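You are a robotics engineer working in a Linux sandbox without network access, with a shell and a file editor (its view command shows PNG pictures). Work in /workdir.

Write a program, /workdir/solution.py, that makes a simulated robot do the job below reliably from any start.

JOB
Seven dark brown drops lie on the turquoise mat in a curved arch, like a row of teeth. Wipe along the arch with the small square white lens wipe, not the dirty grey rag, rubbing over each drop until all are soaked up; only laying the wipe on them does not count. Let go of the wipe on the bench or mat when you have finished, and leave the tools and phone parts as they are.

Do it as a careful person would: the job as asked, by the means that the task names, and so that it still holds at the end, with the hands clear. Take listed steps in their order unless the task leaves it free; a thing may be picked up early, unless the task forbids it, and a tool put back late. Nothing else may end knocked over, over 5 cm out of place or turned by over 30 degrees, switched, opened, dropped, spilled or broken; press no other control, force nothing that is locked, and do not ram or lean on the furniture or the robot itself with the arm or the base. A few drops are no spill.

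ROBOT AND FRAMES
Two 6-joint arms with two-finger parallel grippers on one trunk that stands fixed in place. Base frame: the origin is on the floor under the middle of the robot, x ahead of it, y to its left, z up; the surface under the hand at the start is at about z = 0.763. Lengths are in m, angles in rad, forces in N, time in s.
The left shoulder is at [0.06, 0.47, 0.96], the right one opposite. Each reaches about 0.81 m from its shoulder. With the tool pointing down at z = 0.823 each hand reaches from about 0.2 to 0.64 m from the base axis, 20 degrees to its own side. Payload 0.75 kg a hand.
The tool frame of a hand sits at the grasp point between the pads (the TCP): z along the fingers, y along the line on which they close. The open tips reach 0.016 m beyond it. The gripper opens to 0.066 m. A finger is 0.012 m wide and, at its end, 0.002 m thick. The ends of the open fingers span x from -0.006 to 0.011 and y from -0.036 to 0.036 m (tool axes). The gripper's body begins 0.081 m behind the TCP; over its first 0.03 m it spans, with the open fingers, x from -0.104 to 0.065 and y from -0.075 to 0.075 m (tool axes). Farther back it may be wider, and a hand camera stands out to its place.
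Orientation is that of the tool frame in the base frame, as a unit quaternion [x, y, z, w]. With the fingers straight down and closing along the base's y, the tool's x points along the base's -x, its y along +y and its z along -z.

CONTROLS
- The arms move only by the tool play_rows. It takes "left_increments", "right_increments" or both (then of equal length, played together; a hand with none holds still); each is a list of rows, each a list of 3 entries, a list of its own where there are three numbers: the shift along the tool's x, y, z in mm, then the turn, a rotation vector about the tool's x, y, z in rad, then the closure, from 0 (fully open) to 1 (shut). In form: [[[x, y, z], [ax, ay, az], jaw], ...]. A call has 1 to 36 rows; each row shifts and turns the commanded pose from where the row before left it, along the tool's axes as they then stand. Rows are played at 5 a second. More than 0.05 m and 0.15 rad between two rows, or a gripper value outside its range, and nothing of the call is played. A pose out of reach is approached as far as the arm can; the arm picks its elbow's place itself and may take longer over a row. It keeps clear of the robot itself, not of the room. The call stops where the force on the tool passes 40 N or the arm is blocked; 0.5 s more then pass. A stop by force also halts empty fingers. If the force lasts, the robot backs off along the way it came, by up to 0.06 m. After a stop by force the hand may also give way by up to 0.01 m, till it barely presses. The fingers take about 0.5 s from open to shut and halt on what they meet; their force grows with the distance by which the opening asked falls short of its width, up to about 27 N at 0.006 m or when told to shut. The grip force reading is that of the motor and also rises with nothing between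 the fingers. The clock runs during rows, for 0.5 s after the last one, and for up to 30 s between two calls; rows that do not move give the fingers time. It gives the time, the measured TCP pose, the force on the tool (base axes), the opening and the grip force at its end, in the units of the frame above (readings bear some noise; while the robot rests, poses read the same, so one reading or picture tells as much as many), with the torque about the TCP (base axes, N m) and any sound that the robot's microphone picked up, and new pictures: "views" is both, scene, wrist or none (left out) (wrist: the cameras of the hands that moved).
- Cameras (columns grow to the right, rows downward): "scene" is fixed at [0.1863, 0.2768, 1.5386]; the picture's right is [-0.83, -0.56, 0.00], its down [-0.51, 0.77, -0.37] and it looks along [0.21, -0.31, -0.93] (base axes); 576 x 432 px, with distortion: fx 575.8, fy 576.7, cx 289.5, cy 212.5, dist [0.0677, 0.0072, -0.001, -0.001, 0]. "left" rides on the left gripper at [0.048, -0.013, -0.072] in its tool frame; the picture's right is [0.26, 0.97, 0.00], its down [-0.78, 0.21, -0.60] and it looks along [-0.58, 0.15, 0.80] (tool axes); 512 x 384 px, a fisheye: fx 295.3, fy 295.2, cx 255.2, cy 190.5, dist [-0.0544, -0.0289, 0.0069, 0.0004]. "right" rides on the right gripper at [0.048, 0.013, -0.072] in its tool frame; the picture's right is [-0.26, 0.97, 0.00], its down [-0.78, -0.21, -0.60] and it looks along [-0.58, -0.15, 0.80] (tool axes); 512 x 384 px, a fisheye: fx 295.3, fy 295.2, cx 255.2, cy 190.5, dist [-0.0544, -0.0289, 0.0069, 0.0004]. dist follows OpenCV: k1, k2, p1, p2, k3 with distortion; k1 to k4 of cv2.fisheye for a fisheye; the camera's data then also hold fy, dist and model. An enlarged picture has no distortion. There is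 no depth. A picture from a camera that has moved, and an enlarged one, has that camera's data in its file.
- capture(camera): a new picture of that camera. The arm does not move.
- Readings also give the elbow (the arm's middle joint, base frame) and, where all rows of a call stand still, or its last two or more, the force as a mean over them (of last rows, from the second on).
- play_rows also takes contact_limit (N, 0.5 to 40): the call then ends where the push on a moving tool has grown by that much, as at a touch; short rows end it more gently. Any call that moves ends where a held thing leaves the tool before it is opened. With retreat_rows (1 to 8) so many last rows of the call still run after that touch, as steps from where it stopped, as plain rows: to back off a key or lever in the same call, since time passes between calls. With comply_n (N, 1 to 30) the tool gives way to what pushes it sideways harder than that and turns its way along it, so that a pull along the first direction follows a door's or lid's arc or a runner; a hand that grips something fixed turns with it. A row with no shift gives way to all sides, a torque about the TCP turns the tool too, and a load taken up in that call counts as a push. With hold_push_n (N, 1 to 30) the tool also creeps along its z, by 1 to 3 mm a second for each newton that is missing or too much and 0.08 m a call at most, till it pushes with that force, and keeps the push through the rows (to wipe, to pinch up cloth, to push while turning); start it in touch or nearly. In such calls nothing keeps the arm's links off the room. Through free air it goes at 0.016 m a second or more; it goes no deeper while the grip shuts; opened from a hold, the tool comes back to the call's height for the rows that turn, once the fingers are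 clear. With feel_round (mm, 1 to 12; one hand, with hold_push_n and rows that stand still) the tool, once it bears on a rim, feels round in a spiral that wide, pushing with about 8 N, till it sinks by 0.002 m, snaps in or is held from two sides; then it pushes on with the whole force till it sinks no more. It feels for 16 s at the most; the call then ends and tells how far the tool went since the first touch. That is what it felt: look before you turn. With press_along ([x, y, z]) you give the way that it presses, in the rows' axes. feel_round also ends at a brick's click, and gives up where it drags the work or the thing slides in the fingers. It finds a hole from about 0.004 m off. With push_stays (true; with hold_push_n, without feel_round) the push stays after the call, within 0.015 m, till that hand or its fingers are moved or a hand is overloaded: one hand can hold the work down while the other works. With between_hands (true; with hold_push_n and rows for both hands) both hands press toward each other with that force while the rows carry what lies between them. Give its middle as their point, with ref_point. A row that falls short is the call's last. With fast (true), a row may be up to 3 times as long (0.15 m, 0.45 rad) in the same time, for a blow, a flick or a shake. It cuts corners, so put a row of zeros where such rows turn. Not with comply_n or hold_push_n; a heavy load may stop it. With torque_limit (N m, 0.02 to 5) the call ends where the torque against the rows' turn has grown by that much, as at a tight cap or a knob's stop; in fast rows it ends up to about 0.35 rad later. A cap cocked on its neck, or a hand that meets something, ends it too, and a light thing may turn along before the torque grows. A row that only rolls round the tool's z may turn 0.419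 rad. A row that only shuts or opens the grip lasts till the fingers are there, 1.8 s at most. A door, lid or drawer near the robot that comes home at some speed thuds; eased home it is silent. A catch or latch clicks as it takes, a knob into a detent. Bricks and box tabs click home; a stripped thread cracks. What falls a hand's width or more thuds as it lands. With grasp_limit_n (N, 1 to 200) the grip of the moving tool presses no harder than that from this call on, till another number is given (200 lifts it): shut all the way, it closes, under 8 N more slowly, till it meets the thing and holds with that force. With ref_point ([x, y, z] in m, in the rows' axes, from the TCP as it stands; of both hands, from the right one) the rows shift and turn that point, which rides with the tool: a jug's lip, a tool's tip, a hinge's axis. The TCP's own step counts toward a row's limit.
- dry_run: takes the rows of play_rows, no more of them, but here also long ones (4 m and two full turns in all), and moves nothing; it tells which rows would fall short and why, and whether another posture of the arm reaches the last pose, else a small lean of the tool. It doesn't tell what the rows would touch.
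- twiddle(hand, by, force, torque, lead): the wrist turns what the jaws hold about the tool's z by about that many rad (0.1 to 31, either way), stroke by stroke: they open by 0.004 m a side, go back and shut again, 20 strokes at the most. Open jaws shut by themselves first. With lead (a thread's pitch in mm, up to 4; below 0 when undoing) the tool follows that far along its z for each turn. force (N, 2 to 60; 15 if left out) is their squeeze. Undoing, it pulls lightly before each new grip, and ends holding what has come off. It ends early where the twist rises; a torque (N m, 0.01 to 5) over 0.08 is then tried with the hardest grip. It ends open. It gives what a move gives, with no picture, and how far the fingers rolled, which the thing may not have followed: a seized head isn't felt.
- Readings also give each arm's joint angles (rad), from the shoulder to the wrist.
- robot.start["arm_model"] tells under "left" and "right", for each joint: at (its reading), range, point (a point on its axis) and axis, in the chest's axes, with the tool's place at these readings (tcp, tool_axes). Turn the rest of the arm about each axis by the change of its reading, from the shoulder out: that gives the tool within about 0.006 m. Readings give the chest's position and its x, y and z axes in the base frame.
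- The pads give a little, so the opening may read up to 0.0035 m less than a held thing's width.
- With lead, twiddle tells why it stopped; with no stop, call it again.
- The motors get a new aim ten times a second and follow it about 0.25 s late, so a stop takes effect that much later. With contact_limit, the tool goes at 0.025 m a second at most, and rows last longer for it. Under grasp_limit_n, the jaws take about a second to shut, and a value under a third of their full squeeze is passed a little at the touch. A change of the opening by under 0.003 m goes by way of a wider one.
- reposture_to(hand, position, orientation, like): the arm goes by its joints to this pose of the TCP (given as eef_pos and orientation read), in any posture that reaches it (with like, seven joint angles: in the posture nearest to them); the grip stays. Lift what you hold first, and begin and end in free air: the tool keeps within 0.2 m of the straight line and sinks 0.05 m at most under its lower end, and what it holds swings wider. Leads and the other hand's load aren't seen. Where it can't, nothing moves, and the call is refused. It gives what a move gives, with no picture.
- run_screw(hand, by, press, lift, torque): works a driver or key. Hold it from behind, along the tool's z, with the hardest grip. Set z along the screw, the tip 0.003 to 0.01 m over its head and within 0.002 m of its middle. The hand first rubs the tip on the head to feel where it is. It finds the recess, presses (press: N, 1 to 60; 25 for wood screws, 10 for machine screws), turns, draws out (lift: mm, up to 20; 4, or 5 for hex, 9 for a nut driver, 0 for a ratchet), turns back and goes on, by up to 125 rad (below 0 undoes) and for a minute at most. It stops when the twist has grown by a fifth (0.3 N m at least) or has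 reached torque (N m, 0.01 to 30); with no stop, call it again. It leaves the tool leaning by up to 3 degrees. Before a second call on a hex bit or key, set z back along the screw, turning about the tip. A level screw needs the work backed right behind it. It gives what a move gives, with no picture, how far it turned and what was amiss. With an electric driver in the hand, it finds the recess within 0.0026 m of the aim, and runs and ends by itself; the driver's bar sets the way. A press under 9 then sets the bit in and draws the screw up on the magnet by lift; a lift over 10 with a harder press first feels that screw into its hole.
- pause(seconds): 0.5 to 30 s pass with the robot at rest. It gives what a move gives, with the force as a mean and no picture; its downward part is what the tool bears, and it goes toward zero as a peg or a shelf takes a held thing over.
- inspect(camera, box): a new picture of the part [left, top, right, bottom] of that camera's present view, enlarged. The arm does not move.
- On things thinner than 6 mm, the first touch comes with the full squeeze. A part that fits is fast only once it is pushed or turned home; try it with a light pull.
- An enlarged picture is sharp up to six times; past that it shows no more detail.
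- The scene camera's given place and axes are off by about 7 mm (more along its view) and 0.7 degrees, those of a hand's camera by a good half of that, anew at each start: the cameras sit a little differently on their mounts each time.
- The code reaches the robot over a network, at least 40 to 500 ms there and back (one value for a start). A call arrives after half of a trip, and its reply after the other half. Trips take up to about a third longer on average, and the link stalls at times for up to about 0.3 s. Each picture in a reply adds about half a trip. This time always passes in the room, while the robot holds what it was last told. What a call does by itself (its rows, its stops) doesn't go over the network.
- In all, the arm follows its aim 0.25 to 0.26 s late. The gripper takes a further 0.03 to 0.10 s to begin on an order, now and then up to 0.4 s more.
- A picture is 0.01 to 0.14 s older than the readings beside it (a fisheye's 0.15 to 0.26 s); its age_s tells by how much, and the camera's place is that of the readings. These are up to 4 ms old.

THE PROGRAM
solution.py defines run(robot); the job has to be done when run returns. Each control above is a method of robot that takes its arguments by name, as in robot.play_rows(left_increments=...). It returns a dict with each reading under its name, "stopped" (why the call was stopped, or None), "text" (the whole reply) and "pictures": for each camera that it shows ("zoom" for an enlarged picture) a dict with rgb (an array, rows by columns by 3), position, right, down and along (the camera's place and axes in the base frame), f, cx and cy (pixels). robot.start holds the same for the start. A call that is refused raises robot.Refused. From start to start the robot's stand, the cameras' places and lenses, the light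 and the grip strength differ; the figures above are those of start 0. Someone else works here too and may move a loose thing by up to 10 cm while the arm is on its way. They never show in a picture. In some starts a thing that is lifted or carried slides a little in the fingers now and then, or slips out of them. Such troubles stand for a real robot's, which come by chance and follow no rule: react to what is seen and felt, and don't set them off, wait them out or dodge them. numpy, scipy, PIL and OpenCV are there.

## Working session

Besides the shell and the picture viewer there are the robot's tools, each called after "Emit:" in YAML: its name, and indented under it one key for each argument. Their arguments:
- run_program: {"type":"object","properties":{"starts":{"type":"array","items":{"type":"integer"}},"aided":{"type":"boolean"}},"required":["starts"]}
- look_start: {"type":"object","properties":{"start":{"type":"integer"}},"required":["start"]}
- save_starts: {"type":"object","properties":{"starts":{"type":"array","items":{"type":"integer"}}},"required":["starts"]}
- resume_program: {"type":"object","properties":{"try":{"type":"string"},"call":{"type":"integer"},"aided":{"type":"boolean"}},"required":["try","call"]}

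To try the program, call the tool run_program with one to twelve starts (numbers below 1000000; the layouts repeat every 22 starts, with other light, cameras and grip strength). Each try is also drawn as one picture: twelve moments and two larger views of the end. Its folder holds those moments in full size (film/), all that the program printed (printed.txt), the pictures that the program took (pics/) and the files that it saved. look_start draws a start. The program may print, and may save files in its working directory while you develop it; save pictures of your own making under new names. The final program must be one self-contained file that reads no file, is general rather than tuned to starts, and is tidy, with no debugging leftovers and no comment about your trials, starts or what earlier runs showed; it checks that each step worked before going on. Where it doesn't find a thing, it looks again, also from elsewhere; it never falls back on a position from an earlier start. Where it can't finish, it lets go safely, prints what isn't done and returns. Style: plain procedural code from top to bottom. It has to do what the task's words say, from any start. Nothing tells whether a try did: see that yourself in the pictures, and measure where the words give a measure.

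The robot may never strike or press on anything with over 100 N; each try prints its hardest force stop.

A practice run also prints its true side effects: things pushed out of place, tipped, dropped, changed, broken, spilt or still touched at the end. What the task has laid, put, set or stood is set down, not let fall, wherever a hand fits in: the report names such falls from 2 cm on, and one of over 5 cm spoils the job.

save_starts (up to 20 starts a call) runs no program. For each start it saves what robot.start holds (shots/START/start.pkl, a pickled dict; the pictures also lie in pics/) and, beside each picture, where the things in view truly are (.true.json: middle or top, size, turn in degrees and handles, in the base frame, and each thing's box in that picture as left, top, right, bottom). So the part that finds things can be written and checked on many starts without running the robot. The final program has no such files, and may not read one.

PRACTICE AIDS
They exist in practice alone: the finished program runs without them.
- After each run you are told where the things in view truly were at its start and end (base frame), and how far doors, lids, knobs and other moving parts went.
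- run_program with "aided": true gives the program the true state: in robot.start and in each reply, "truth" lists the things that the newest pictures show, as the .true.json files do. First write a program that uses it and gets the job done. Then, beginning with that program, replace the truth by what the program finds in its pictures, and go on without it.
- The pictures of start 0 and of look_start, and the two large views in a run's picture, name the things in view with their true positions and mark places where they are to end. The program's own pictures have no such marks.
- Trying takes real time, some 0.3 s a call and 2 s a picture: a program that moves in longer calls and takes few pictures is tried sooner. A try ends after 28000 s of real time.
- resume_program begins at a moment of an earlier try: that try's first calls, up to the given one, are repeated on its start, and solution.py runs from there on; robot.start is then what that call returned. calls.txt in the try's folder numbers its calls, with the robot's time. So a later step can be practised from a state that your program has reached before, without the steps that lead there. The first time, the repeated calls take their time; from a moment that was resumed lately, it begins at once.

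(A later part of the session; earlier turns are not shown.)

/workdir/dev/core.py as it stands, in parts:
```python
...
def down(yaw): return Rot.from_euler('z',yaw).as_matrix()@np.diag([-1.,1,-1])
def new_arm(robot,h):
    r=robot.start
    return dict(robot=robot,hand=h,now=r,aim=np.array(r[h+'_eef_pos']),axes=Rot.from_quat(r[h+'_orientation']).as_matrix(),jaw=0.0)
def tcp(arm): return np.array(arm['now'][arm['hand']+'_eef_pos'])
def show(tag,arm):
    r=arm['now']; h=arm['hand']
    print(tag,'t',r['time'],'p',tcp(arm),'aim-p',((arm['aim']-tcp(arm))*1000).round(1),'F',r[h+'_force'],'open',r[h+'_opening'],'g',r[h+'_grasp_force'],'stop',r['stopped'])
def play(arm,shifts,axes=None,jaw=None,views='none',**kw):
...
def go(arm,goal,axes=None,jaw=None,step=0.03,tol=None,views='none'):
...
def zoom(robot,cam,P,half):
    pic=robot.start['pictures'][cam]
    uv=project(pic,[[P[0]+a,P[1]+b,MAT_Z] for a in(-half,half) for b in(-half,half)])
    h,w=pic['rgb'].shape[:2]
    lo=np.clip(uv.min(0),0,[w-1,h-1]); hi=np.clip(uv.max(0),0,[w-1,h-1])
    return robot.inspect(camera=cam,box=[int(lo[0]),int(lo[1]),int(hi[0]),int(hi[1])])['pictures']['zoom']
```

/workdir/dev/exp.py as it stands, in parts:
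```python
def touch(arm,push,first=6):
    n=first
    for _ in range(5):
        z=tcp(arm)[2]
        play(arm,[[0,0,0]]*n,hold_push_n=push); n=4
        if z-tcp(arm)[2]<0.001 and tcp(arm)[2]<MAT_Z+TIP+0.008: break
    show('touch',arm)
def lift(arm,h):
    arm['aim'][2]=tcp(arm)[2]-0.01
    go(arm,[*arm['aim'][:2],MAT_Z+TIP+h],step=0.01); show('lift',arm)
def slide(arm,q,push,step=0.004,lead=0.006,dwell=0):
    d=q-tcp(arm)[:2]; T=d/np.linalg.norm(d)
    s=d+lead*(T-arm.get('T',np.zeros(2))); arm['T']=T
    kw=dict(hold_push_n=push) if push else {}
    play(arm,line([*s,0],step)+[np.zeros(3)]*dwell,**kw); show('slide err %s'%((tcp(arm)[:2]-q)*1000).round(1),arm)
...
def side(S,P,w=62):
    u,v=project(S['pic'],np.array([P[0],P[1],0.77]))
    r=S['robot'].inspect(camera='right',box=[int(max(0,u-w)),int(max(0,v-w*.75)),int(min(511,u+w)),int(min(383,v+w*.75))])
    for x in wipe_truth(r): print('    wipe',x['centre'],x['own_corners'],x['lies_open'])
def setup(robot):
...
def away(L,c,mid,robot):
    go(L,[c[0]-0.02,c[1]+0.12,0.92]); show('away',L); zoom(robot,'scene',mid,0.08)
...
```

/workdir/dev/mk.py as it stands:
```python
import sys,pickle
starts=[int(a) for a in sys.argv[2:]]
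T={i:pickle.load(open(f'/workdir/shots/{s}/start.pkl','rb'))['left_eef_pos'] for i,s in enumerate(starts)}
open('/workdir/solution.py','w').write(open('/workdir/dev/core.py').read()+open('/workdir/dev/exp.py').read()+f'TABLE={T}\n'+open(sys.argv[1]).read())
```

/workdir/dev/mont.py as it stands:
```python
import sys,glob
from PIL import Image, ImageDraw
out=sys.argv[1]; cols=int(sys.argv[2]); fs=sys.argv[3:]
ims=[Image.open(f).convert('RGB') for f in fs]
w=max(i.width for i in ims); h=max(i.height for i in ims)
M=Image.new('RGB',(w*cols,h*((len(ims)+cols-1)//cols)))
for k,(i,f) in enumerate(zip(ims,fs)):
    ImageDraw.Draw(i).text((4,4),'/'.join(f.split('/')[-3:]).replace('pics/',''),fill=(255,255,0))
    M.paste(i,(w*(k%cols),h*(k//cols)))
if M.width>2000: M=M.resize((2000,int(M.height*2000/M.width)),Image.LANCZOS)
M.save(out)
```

View /tmp/a.png

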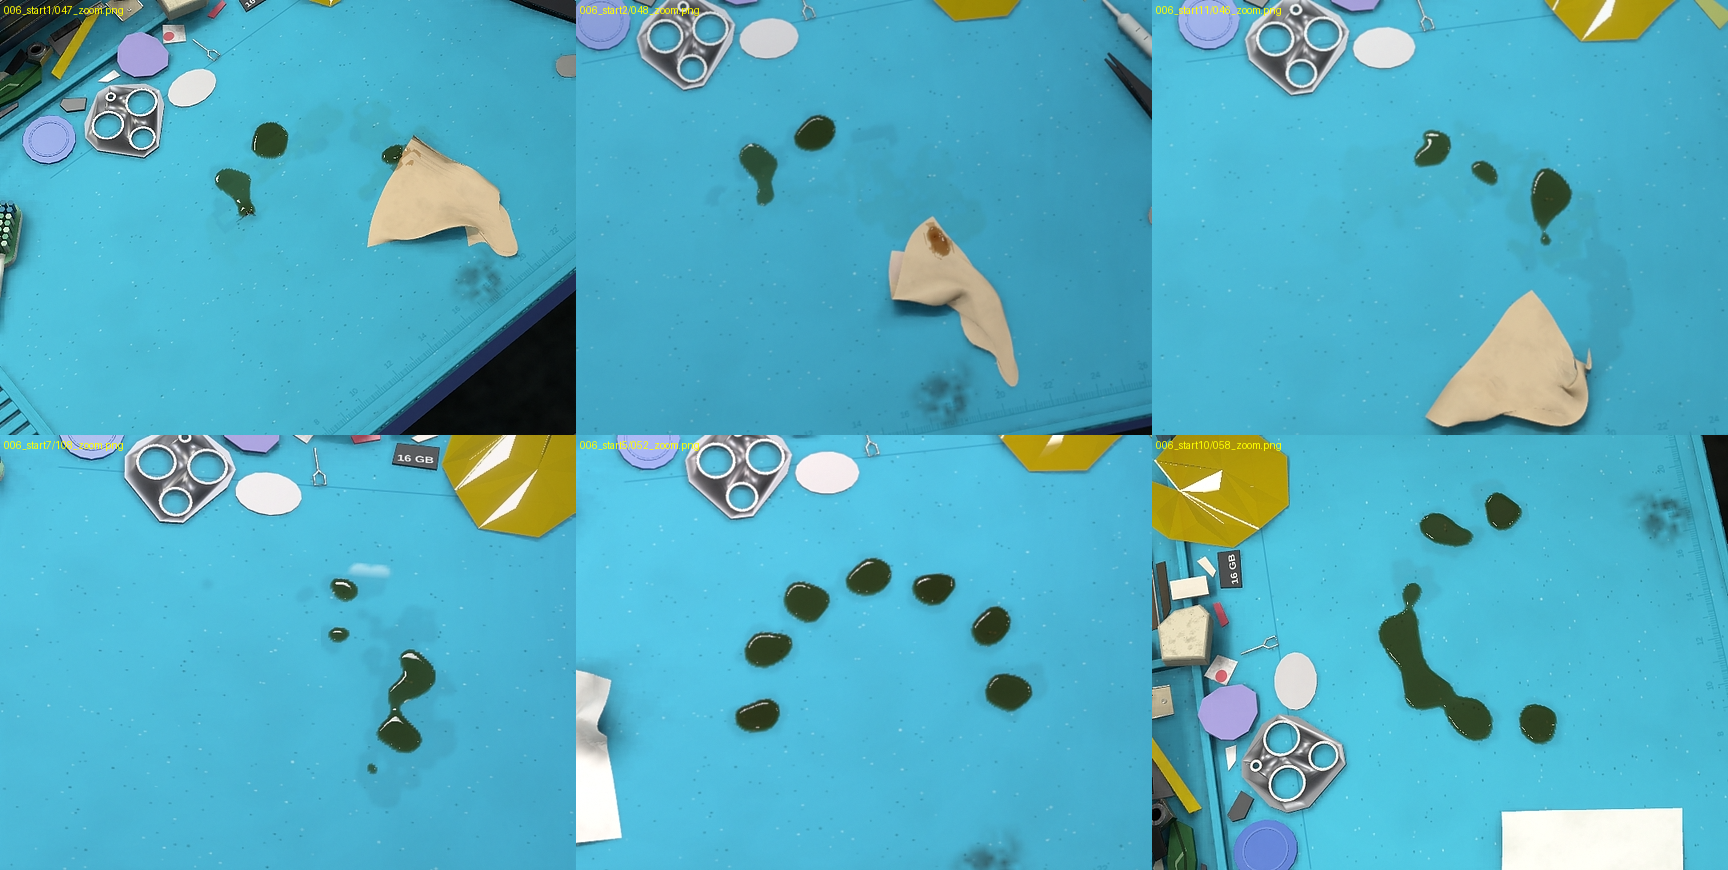

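View /tmp/b.png

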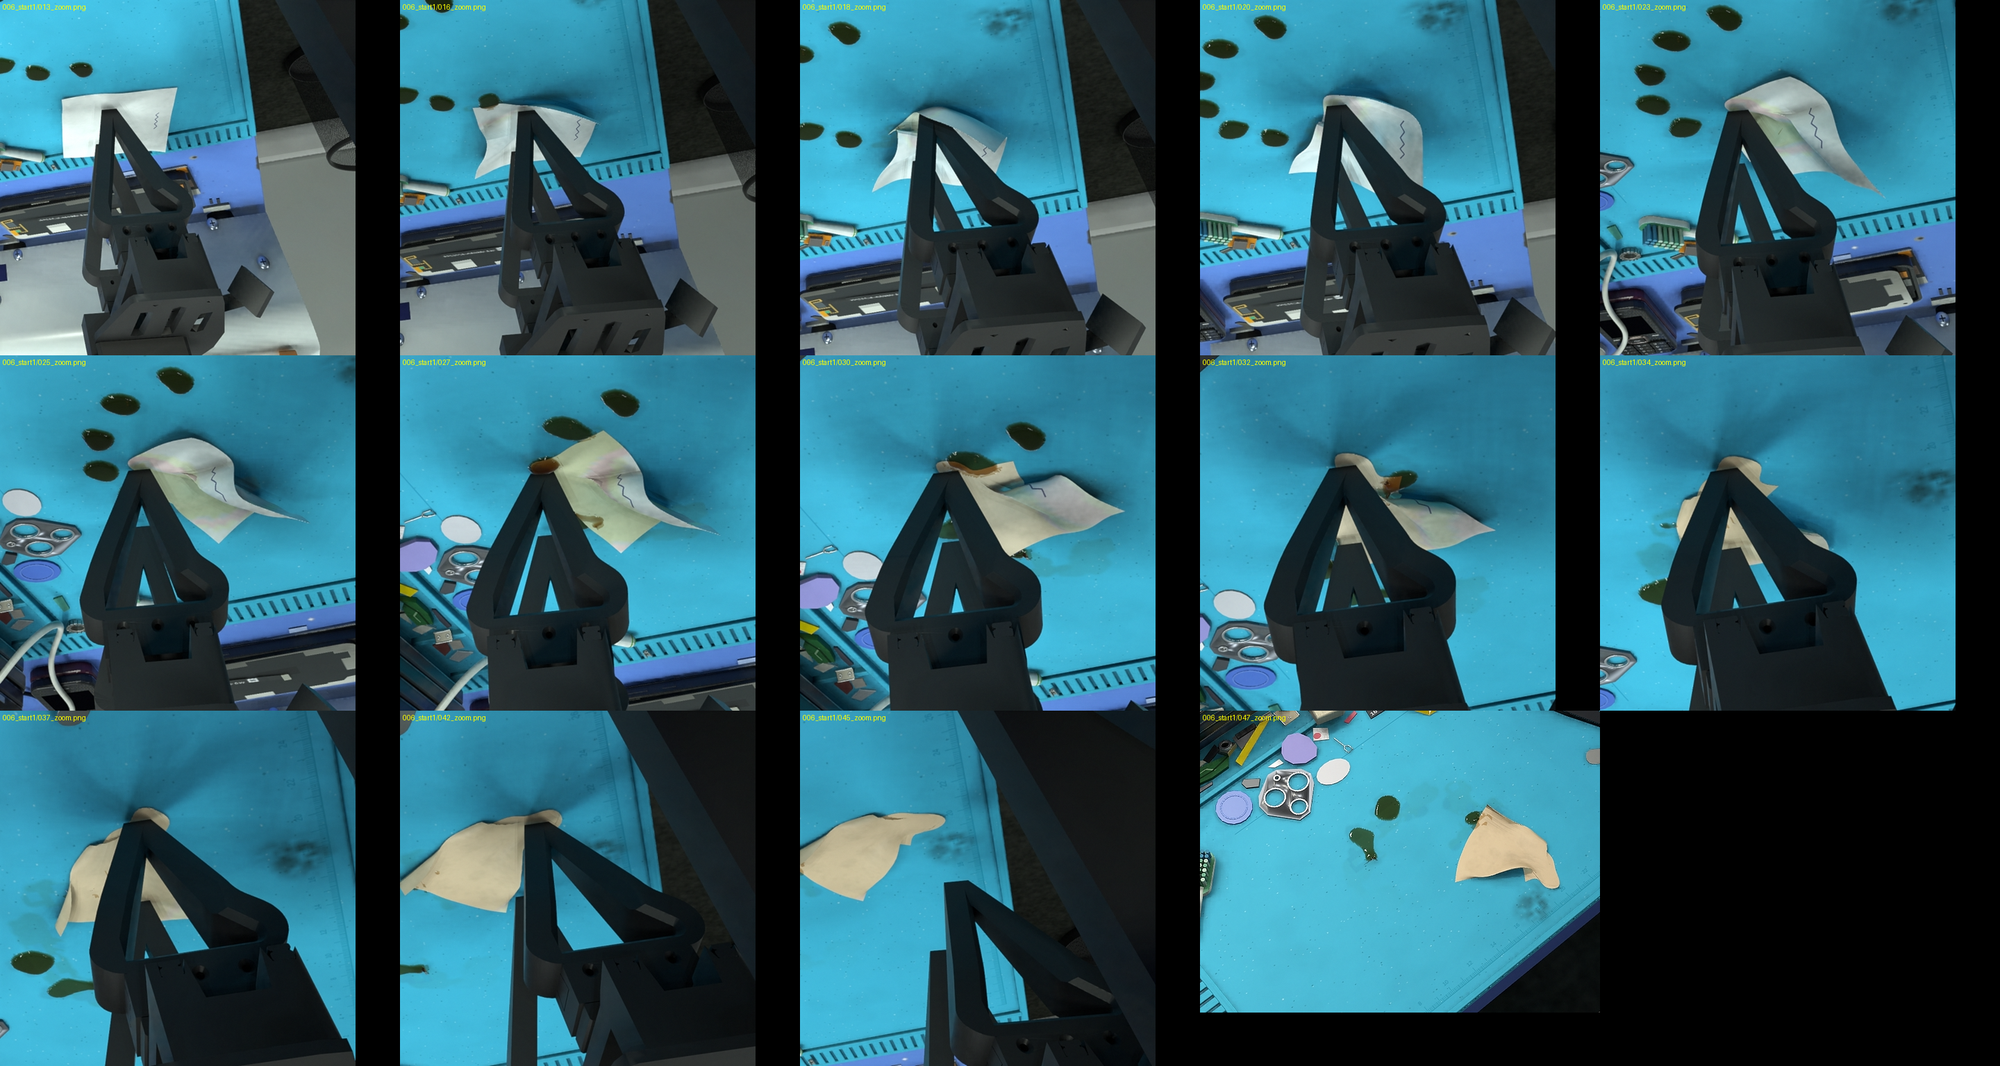

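```bash
cd /workdir; python3 dev/mont.py /tmp/b.png 5 $(ls runs/006_start7/pics/*_zoom.png | tail -n +2); tail -2 runs/006_start2/calls.txt; cat > dev/e5.py <<'E'
def run(robot):
    for k in range(8):
        zoom(robot,'scene',[0.40,0.105],0.08)
        robot.pause(seconds=[10,20,30,30,30,30,30,0.5][k])
E
python3 dev/mk.py dev/e5.py 2
```

```text
38 51.3 s play_rows
39 51.5 s inspect
```

View /tmp/b.png

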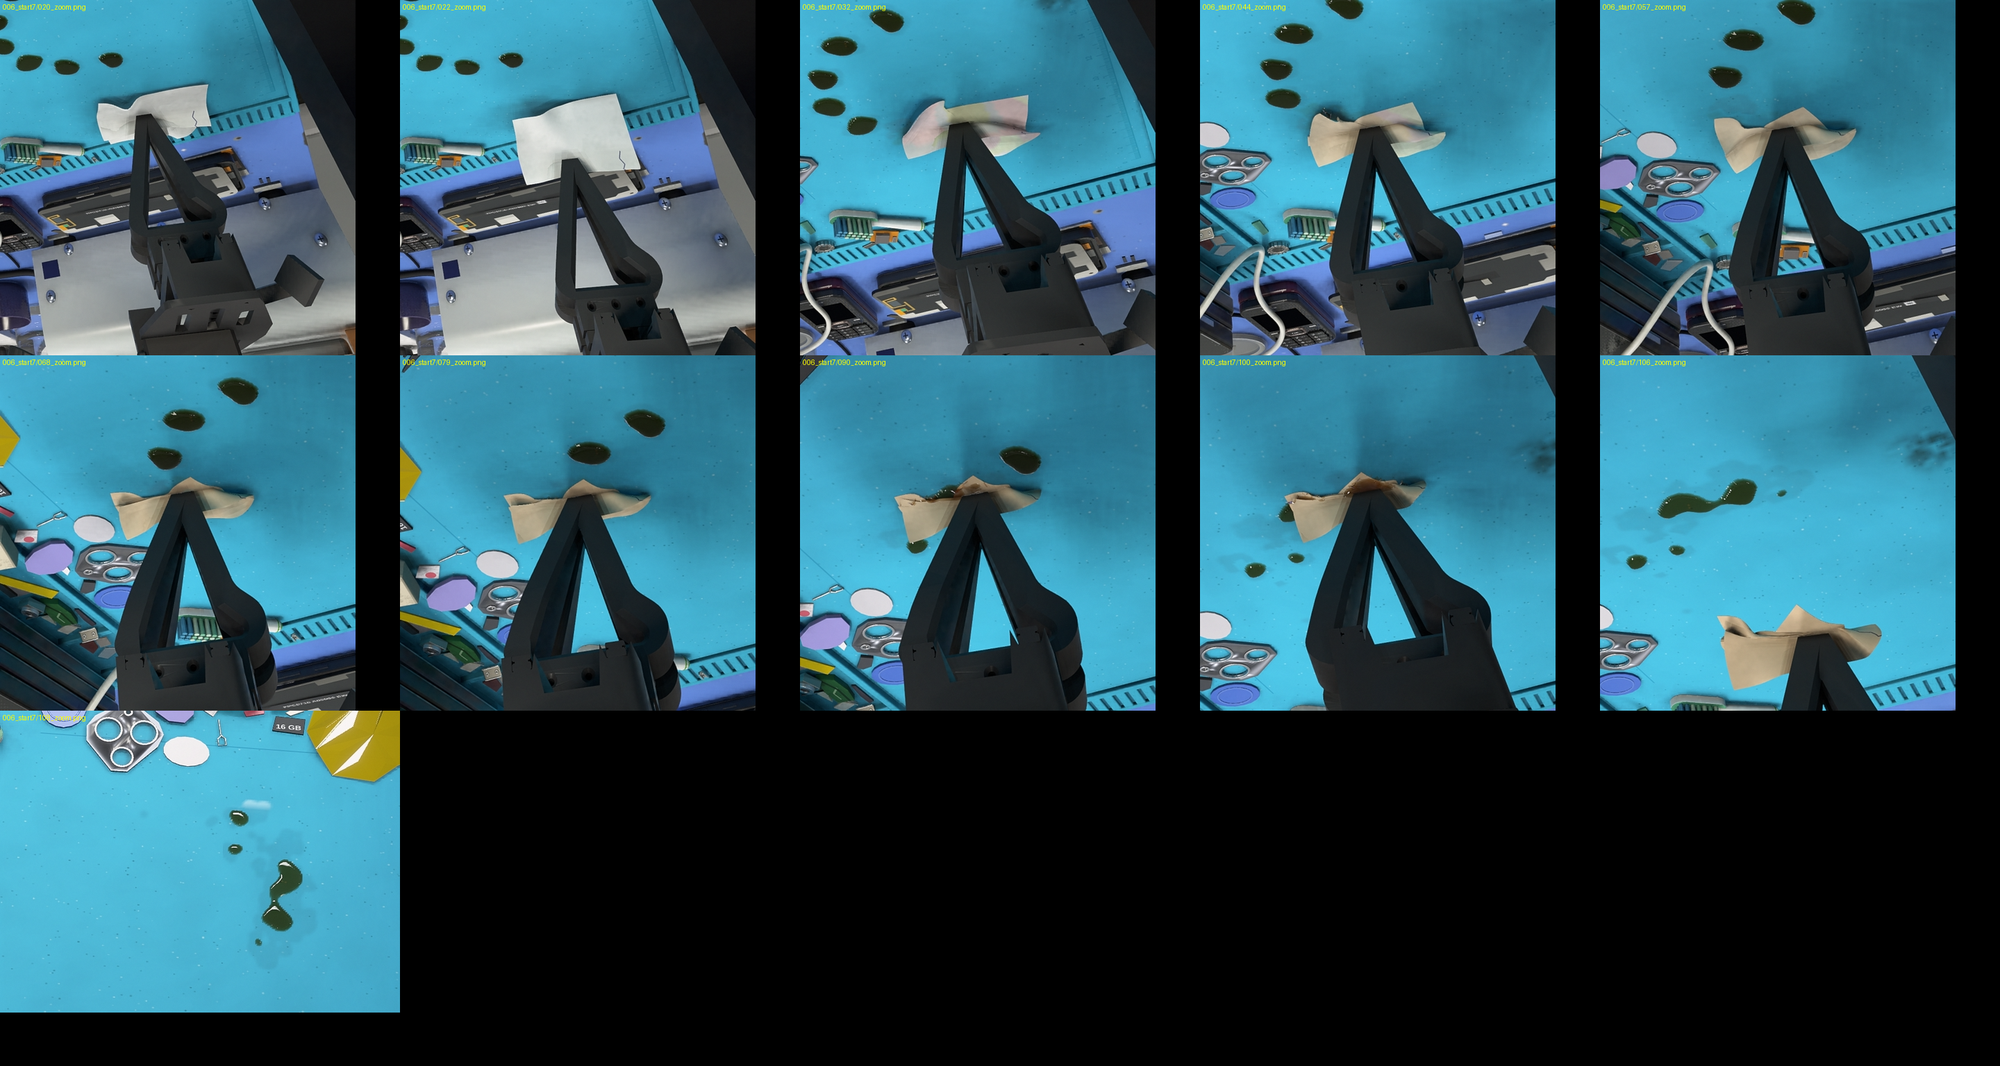

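Emit:
resume_program:
  try: "runs/006_start2"
  call: 39

```text
start 2: the program crashed; ended at 52 s after 0 calls; force stops 0; side effects: none; picture: runs/007_start2/film.png
truly, at the start (base frame, m): lens wipe middle [0.39, 0.24, 0.764], its own corners [[0.365, 0.292, 0.767], [0.343, 0.206, 0.763], [0.415, 0.189, 0.764], [0.436, 0.274, 0.766]], 100% lying open; steel spatula middle [0.358, -0.054, 0.765], turned 54.0 degrees; new screen middle [0.443, 0.38, 0.769], turned -178.0 degrees; spray pump middle [0.635, 0.427, 0.924], slid to -0.0 (shut 0.0, open 0.006); open phone frame middle [0.435, 0.378, 0.765], turned 179.0 degrees; black tweezers arm middle [0.396, -0.049, 0.767], turned to 3.0 degrees (shut 3.0, open 0.0); backlight panel middle [0.427, 0.375, 0.761], turned -177.0 degrees; film tab middle [0.397, 0.336, 0.76], turned -90.0 degrees; black tweezers middle [0.403, -0.045, 0.764], turned 29.0 degrees; glue crumb middle [0.347, -0.119, 0.764], turned -90.0 degrees; glue syringe plunger middle [0.417, -0.058, 0.766], slid to 0.0 (shut 0.0, open 0.019); charging port flex middle [0.484, 0.266, 0.766], turned -118.0 degrees; contact strip middle [0.344, 0.427, 0.76], turned -90.0 degrees; contact strip middle [0.338, 0.429, 0.76], turned -90.0 degrees; glue syringe middle [0.449, -0.039, 0.766], turned -150.0 degrees; tape wad middle [0.341, 0.442, 0.761], turned -90.0 degrees
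truly, at the end (base frame, m): lens wipe middle [0.361, 0.064, 0.764], its own corners [[0.389, 0.09, 0.763], [0.347, 0.062, 0.763], [0.358, 0.052, 0.763], [0.4, 0.07, 0.763]], 31% lying open; flux syringe plunger middle [0.387, -0.14, 0.766], slid to 0.0 (shut 0.0, open 0.019); glue crumb middle [0.347, -0.119, 0.764], turned -90.0 degrees; flux syringe middle [0.424, -0.129, 0.766], turned -164.0 degrees; steel tweezers arm middle [0.413, -0.158, 0.767], turned to 3.0 degrees (shut 3.0, open 0.0); steel tweezers middle [0.419, -0.156, 0.764], turned 16.0 degrees; data plug middle [0.341, -0.181, 0.768], turned 165.0 degrees; steel spatula middle [0.358, -0.054, 0.765], turned 54.0 degrees; black tweezers arm middle [0.396, -0.049, 0.767], turned to 3.0 degrees (shut 3.0, open 0.0); black tweezers middle [0.403, -0.045, 0.764], turned 29.0 degrees; glue syringe plunger middle [0.417, -0.058, 0.766], slid to 0.0 (shut 0.0, open 0.019); abrasive pad middle [0.358, -0.213, 0.767], turned -91.0 degrees; back film middle [0.419, -0.196, 0.766], turned -90.0 degrees; steel spudger middle [0.442, -0.08, 0.766], turned 23.0 degrees; glue syringe middle [0.449, -0.039, 0.766], turned -150.0 degrees; film tab middle [0.397, 0.336, 0.76], turned -90.0 degrees
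truly, parts that move: spray pump slides from 0 (shut) to 6 (open) mm: -0 at the start, -0 to -0 on the way, -0 at the end; black tweezers arm turns from 3 (shut) to 0 (open) degrees: 3 at the start, 3 to 3 on the way, 3 at the end; glue syringe plunger slides from 0 (shut) to 19 (open) mm: 0 at the start, 0 to 0 on the way, 0 at the end; flux syringe plunger slides from 0 (shut) to 19 (open) mm: 0 at the start, 0 to 0 on the way, 0 at the end; steel tweezers arm turns from 3 (shut) to 0 (open) degrees: 3 at the start, 3 to 3 on the way, 3 at the end
Traceback (most recent call last):
  File "solution.py", line 129, in run
    zoom(robot,'scene',[0.40,0.105],0.08)
    ~~~~^^^^^^^^^^^^^^^^^^^^^^^^^^^^^^^^^
  File "solution.py", line 87, in zoom
    pic=robot.start['pictures'][cam]
        ~~~~~~~~~~~~~~~~~~~~~~~^^^^^
KeyError: 'scene'
```

```bash
cd /workdir; python3 - <<'E'
s=open('dev/core.py').read()
s=s.replace("    pic=robot.start['pictures'][cam]\n","    if cam not in PICS: PICS[cam]=robot.start['pictures'].get(cam) or robot.capture(camera=cam)['pictures'][cam]\n    pic=PICS[cam]\n")
s=s.replace("def show(tag,arm):","PICS={}\ndef log(*a):\n    with open('log.txt','a') as f: print(*a,file=f)\ndef show(tag,arm):").replace("    print(tag,'t'","    log(tag,'t'")
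open('dev/core.py','w').write(s)
s=open('dev/exp.py').read().replace("print('    wipe'","log('    wipe'"); open('dev/exp.py','w').write(s)
E
cat > dev/e5.py <<'E'
def run(robot):
    mid=[0.41,0.115]
    for k in range(5):
        zoom(robot,'scene',mid,0.08)
        for t in [[15],[30],[30,30],[30,30,30],[0.5]][k]: robot.pause(seconds=t)
    L=new_arm(robot,'left'); L['jaw']=1.0
    g=np.array([0.372,0.075])
    go(L,[*g,0.85],down(0)); go(L,[*g,0.795],tol=0.004); touch(L,2)
    for q in [(0.41,0.095),(0.44,0.115),(0.44,0.145),(0.42,0.17)]: slide(L,np.array(q),2)
    lift(L,0.05); away(L,np.array([0.39,0.24]),mid,robot)
    robot.pause(seconds=20); zoom(robot,'scene',mid,0.08)
E
python3 dev/mk.py dev/e5.py 2
```

```text
(no output)
```

Emit:
resume_program:
  try: "runs/006_start2"
  call: 39

```text
start 2: the program ran to its end; ended at 302 s after 29 calls; force stops 0; side effects: none; picture: runs/008_start2/film.png
truly, at the start (base frame, m): lens wipe middle [0.39, 0.24, 0.764], its own corners [[0.365, 0.292, 0.767], [0.343, 0.206, 0.763], [0.415, 0.189, 0.764], [0.436, 0.274, 0.766]], 100% lying open; steel spatula middle [0.358, -0.054, 0.765], turned 54.0 degrees; new screen middle [0.443, 0.38, 0.769], turned -178.0 degrees; spray pump middle [0.635, 0.427, 0.924], slid to -0.0 (shut 0.0, open 0.006); open phone frame middle [0.435, 0.378, 0.765], turned 179.0 degrees; black tweezers arm middle [0.396, -0.049, 0.767], turned to 3.0 degrees (shut 3.0, open 0.0); backlight panel middle [0.427, 0.375, 0.761], turned -177.0 degrees; film tab middle [0.397, 0.336, 0.76], turned -90.0 degrees; black tweezers middle [0.403, -0.045, 0.764], turned 29.0 degrees; glue crumb middle [0.347, -0.119, 0.764], turned -90.0 degrees; glue syringe plunger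 middle [0.417, -0.058, 0.766], slid to 0.0 (shut 0.0, open 0.019); charging port flex middle [0.484, 0.266, 0.766], turned -118.0 degrees; contact strip middle [0.344, 0.427, 0.76], turned -90.0 degrees; contact strip middle [0.338, 0.429, 0.76], turned -90.0 degrees; glue syringe middle [0.449, -0.039, 0.766], turned -150.0 degrees; tape wad middle [0.341, 0.442, 0.761], turned -90.0 degrees
truly, at the end (base frame, m): lens wipe middle [0.415, 0.158, 0.764], its own corners [[0.411, 0.172, 0.763], [0.412, 0.136, 0.763], [0.422, 0.141, 0.763], [0.429, 0.172, 0.763]], 19% lying open; flux syringe plunger middle [0.387, -0.14, 0.766], slid to 0.0 (shut 0.0, open 0.019); glue crumb middle [0.347, -0.119, 0.764], turned -90.0 degrees; flux syringe middle [0.424, -0.129, 0.766], turned -164.0 degrees; steel tweezers arm middle [0.413, -0.158, 0.767], turned to 3.0 degrees (shut 3.0, open 0.0); steel tweezers middle [0.419, -0.156, 0.764], turned 16.0 degrees; data plug middle [0.341, -0.181, 0.768], turned 165.0 degrees; steel spatula middle [0.358, -0.054, 0.765], turned 54.0 degrees; black tweezers arm middle [0.396, -0.049, 0.767], turned to 3.0 degrees (shut 3.0, open 0.0); black tweezers middle [0.403, -0.045, 0.764], turned 29.0 degrees; glue syringe plunger middle [0.417, -0.058, 0.766], slid to 0.0 (shut 0.0, open 0.019); abrasive pad middle [0.358, -0.213, 0.767], turned -91.0 degrees; back film middle [0.419, -0.196, 0.766], turned -90.0 degrees; steel spudger middle [0.442, -0.08, 0.766], turned 23.0 degrees; glue syringe middle [0.449, -0.039, 0.766], turned -150.0 degrees; film tab middle [0.397, 0.336, 0.76], turned -90.0 degrees
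truly, parts that move: spray pump slides from 0 (shut) to 6 (open) mm: -0 at the start, -0 to -0 on the way, -0 at the end; black tweezers arm turns from 3 (shut) to 0 (open) degrees: 3 at the start, 3 to 3 on the way, 3 at the end; glue syringe plunger slides from 0 (shut) to 19 (open) mm: 0 at the start, 0 to 0 on the way, 0 at the end; flux syringe plunger slides from 0 (shut) to 19 (open) mm: 0 at the start, 0 to 0 on the way, 0 at the end; steel tweezers arm turns from 3 (shut) to 0 (open) degrees: 3 at the start, 3 to 3 on the way, 3 at the end
```

```bash
cd /workdir; python3 dev/mont.py /tmp/a.png 4 $(ls runs/008_start2/pics/*_zoom.png | tail -7); ls runs/008_start2
```

```text
calls.txt
film
film.png
log.txt
pics
printed.txt
solution.py
```

View /tmp/a.png

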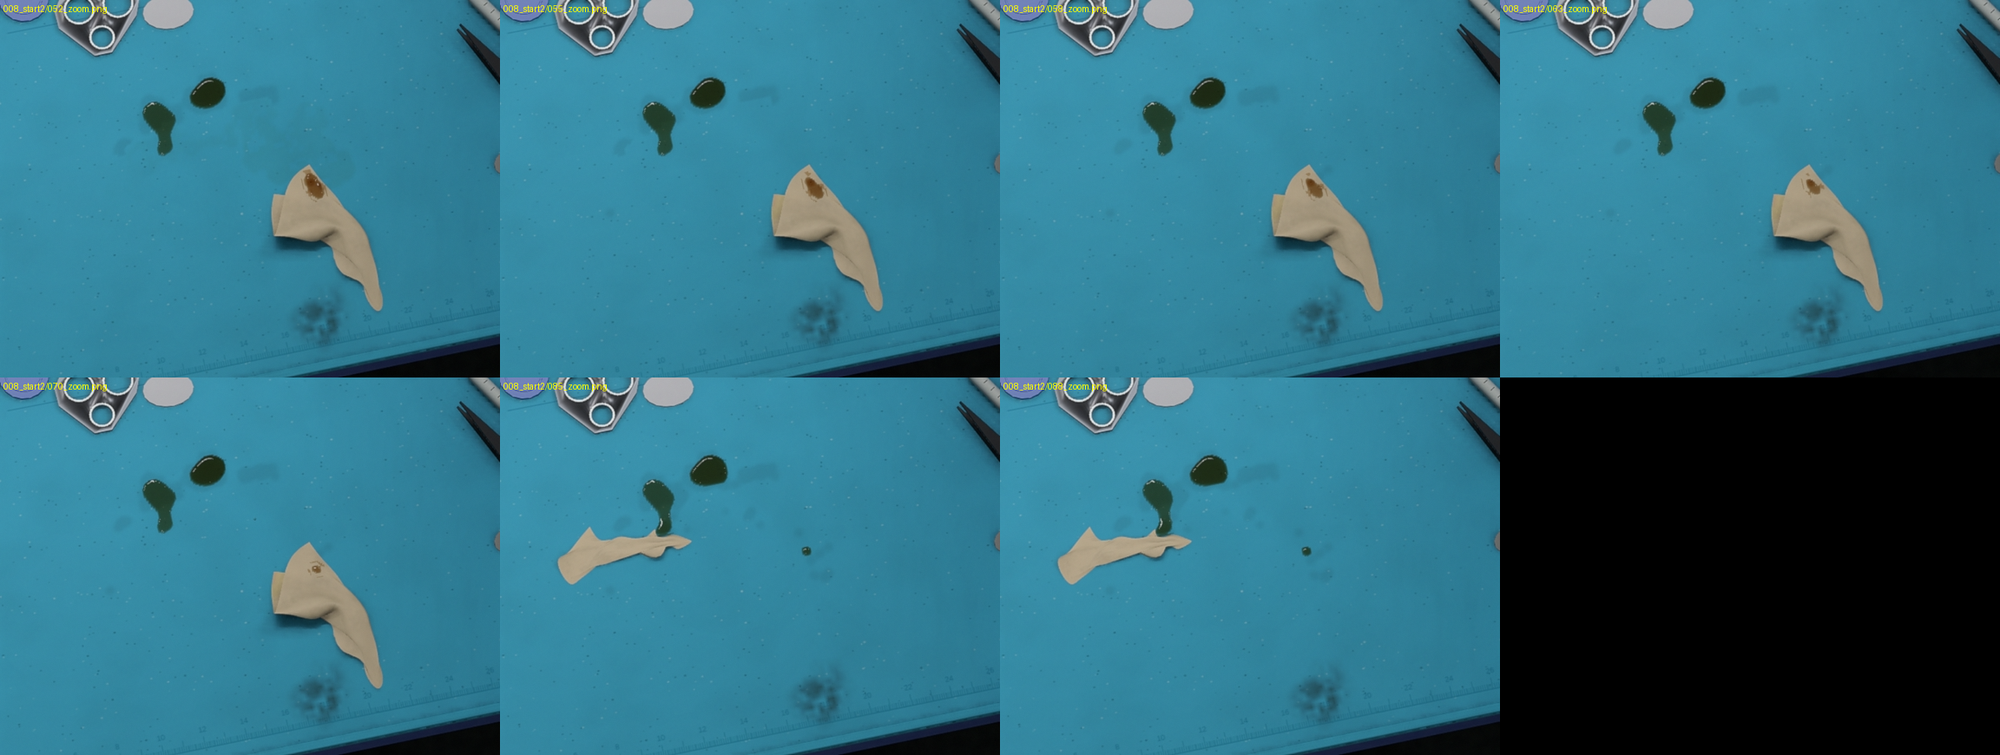

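```bash
cd /workdir; cat dev/core.py; echo ------; cat dev/exp.py; echo ------; cat dev/mk.py; echo -----; cat dev/e5.py; ls runs
```

```text
import numpy as np, cv2, pickle
from scipy.spatial.transform import Rotation as Rot
np.set_printoptions(precision=4,suppress=True,linewidth=200)
MAT_Z=0.763; TIP=0.016
X1,Y1,RES=0.66,0.48,0.001
GX,GY=np.meshgrid(X1-RES*np.arange(480),Y1-RES*np.arange(760),indexing='ij')
def project(pic,P):
    d=np.asarray(P,float)-pic['position']
    x=d@pic['right']; y=d@pic['down']; z=d@pic['along']
    k=pic.get('dist'); fy=pic.get('fy',pic['f'])
    r=np.hypot(x,y); th=np.arctan2(r,z)
    if pic.get('model')=='fisheye':
        s=th*(1+k[0]*th**2+k[1]*th**4+k[2]*th**6+k[3]*th**8)/np.maximum(r,1e-9); u=x*s; v=y*s
    else:
        u=x/z; v=y/z
        if k is not None:
            r2=u*u+v*v; g=1+k[0]*r2+k[1]*r2**2+k[4]*r2**3
            u,v=u*g+2*k[2]*u*v+k[3]*(r2+2*u*u), v*g+k[2]*(r2+2*v*v)+2*k[3]*u*v
    return np.where((th<1.1)[...,None],np.stack([pic['cx']+pic['f']*u,pic['cy']+fy*v],-1),-1e4)
def top_view(pic):
    uv=project(pic,np.stack([GX,GY,np.full_like(GX,MAT_Z)],-1)).astype(np.float32)
    return cv2.remap(pic['rgb'].astype(np.float32),uv[...,0],uv[...,1],cv2.INTER_LINEAR)
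def to_base(cr):
    cr=np.asarray(cr,float); return np.stack([X1-RES*cr[...,1],Y1-RES*cr[...,0]],-1)
def mat_mask(im):
    R,G,B=im.transpose(2,0,1); return (G>1.5*R)&(B>1.5*R)&(G>0.74*B)&(B>0.95*G)&(G>45)
def find_drops(im):
    mat=mat_mask(im)
    if mat.sum()<500: return np.zeros((0,2))
    m=np.median(im[mat],0); R,G,B=im.transpose(2,0,1)
    dark=((B<0.5*m[2])&(G<0.65*m[1])).astype(np.uint8)
    out=[]
    for c in cv2.findContours(cv2.morphologyEx(dark,cv2.MORPH_CLOSE,np.ones((3,3))),cv2.RETR_LIST,cv2.CHAIN_APPROX_NONE)[0]:
        hull=cv2.convexHull(c); a=cv2.contourArea(hull)
        if not 45<a<330 or cv2.contourArea(c)<0.6*a: continue
        (cx,cy),wh,_=cv2.minAreaRect(hull)
        if max(wh)>2.2*min(wh): continue
        blob=cv2.fillConvexPoly(np.zeros_like(dark),hull,1)
        ring=(cv2.dilate(blob,np.ones((11,11)))-cv2.dilate(blob,np.ones((5,5))))>0
        col=np.median(im[(blob&dark)>0],0)
        if mat[ring].mean()>0.85 and col[1]>1.15*col[2]:
            M=cv2.moments(hull); out.append(to_base([M['m10']/M['m00'],M['m01']/M['m00']]))
    return np.array(out).reshape(-1,2)
def find_wipe(im):
    mat=mat_mask(im); m=np.median(im[mat],0); R,G,B=im.transpose(2,0,1)
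    w=((R>0.78*B)&(B>0.8*R)&(G>0.9*m[1])).astype(np.uint8)
    w=cv2.morphologyEx(w,cv2.MORPH_OPEN,np.ones((9,9)))
    best=None
    for c in cv2.findContours(w,cv2.RETR_EXTERNAL,cv2.CHAIN_APPROX_NONE)[0]:
        a=cv2.contourArea(c); rect=cv2.minAreaRect(c)
        if 3500<a<9000 and a>0.8*rect[1][0]*rect[1][1] and max(rect[1])<1.4*min(rect[1]):
            if best is None or a/(rect[1][0]*rect[1][1])>best[0]: best=(a/(rect[1][0]*rect[1][1]),to_base(cv2.boxPoints(rect)))
    return None if best is None else best[1]
def down(yaw): return Rot.from_euler('z',yaw).as_matrix()@np.diag([-1.,1,-1])
def new_arm(robot,h):
    r=robot.start
    return dict(robot=robot,hand=h,now=r,aim=np.array(r[h+'_eef_pos']),axes=Rot.from_quat(r[h+'_orientation']).as_matrix(),jaw=0.0)
def tcp(arm): return np.array(arm['now'][arm['hand']+'_eef_pos'])
PICS={}
def log(*a):
    with open('log.txt','a') as f: print(*a,file=f)
def show(tag,arm):
    r=arm['now']; h=arm['hand']
    log(tag,'t',r['time'],'p',tcp(arm),'aim-p',((arm['aim']-tcp(arm))*1000).round(1),'F',r[h+'_force'],'open',r[h+'_opening'],'g',r[h+'_grasp_force'],'stop',r['stopped'])
def play(arm,shifts,axes=None,jaw=None,views='none',**kw):
    if jaw is not None: arm['jaw']=jaw
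    shifts=np.asarray(shifts,float)
    rv=np.zeros(3) if axes is None else Rot.from_matrix(arm['axes'].T@axes).as_rotvec()/len(shifts)
    rows=[]
    for s in shifts:
        rows.append([(1000*s@arm['axes']).tolist(),rv.tolist(),arm['jaw']])
        arm['aim']=arm['aim']+s; arm['axes']=arm['axes']@Rot.from_rotvec(rv).as_matrix()
    arm['now']=arm['robot'].play_rows(**{arm['hand']+'_increments':rows},views=views,**kw)
    return arm['now']
def line(d,step):
    n=max(1,int(np.ceil(np.linalg.norm(d)/step))); return [np.asarray(d)/n]*n
def go(arm,goal,axes=None,jaw=None,step=0.03,tol=None,views='none'):
    d=np.asarray(goal)-arm['aim']
    n=len(line(d,step))
    if axes is not None: n=max(n,int(np.ceil(Rot.from_matrix(arm['axes'].T@axes).magnitude()/0.13)))
    play(arm,[d/n]*n,axes,jaw,views=views)
    for _ in range(3):
        e=np.asarray(goal)-tcp(arm)
        if tol is None or np.linalg.norm(e)<tol: break
        play(arm,line(e,step))
def look(arm):
    arm['now']=arm['robot'].pause(seconds=0.5)
    return arm['robot'].capture(camera=arm['hand'])['pictures'][arm['hand']]
def zoom(robot,cam,P,half):
    if cam not in PICS: PICS[cam]=robot.start['pictures'].get(cam) or robot.capture(camera=cam)['pictures'][cam]
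    pic=PICS[cam]
    uv=project(pic,[[P[0]+a,P[1]+b,MAT_Z] for a in(-half,half) for b in(-half,half)])
    h,w=pic['rgb'].shape[:2]
    lo=np.clip(uv.min(0),0,[w-1,h-1]); hi=np.clip(uv.max(0),0,[w-1,h-1])
    return robot.inspect(camera=cam,box=[int(lo[0]),int(lo[1]),int(hi[0]),int(hi[1])])['pictures']['zoom']
------
def touch(arm,push,first=6):
    n=first
    for _ in range(5):
        z=tcp(arm)[2]
        play(arm,[[0,0,0]]*n,hold_push_n=push); n=4
        if z-tcp(arm)[2]<0.001 and tcp(arm)[2]<MAT_Z+TIP+0.008: break
    show('touch',arm)
def lift(arm,h):
    arm['aim'][2]=tcp(arm)[2]-0.01
    go(arm,[*arm['aim'][:2],MAT_Z+TIP+h],step=0.01); show('lift',arm)
def slide(arm,q,push,step=0.004,lead=0.006,dwell=0):
    d=q-tcp(arm)[:2]; T=d/np.linalg.norm(d)
    s=d+lead*(T-arm.get('T',np.zeros(2))); arm['T']=T
    kw=dict(hold_push_n=push) if push else {}
    play(arm,line([*s,0],step)+[np.zeros(3)]*dwell,**kw); show('slide err %s'%((tcp(arm)[:2]-q)*1000).round(1),arm)
def wipe_truth(r):
    return [x for x in r['truth'] if x['name']=='lens wipe']
def side(S,P,w=62):
    u,v=project(S['pic'],np.array([P[0],P[1],0.77]))
    r=S['robot'].inspect(camera='right',box=[int(max(0,u-w)),int(max(0,v-w*.75)),int(min(511,u+w)),int(min(383,v+w*.75))])
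    for x in wipe_truth(r): log('    wipe',x['centre'],x['own_corners'],x['lies_open'])
def setup(robot):
    L=new_arm(robot,'left'); Rr=new_arm(robot,'right')
    tw=wipe_truth(robot.start)[0]; c=np.array(tw['centre'][:2])
    D=np.array([(0.3943,0.1111),(0.4203,0.1046),(0.4376,0.0877),(0.445,0.0626),(0.4376,0.0391),(0.420,0.0197),(0.3949,0.0139)])+c-[0.39,0.19]
    mid=D.mean(0)
    go(Rr,[mid[0]-0.05,mid[1]-0.235,0.95],down(np.radians(80))); go(Rr,[mid[0]-0.05,mid[1]-0.235,0.86]); show('R',Rr)
    Rr['pic']=look(Rr)
    return L,Rr,c,D,mid
def away(L,c,mid,robot):
    go(L,[c[0]-0.02,c[1]+0.12,0.92]); show('away',L); zoom(robot,'scene',mid,0.08)
def which(robot,table):
    p=np.array(robot.start['left_eef_pos'])
    return min(table,key=lambda k:np.linalg.norm(p-table[k]))
------
import sys,pickle
starts=[int(a) for a in sys.argv[2:]]
T={i:pickle.load(open(f'/workdir/shots/{s}/start.pkl','rb'))['left_eef_pos'] for i,s in enumerate(starts)}
open('/workdir/solution.py','w').write(open('/workdir/dev/core.py').read()+open('/workdir/dev/exp.py').read()+f'TABLE={T}\n'+open(sys.argv[1]).read())
-----
def run(robot):
    mid=[0.41,0.115]
    for k in range(5):
        zoom(robot,'scene',mid,0.08)
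        for t in [[15],[30],[30,30],[30,30,30],[0.5]][k]: robot.pause(seconds=t)
    L=new_arm(robot,'left'); L['jaw']=1.0
    g=np.array([0.372,0.075])
    go(L,[*g,0.85],down(0)); go(L,[*g,0.795],tol=0.004); touch(L,2)
    for q in [(0.41,0.095),(0.44,0.115),(0.44,0.145),(0.42,0.17)]: slide(L,np.array(q),2)
    lift(L,0.05); away(L,np.array([0.39,0.24]),mid,robot)
    robot.pause(seconds=20); zoom(robot,'scene',mid,0.08)
003_start0
004_start0
005_start0
005_start1
005_start2
006_start1
006_start10
006_start11
006_start2
006_start5
006_start7
007_start2
008_start2
```

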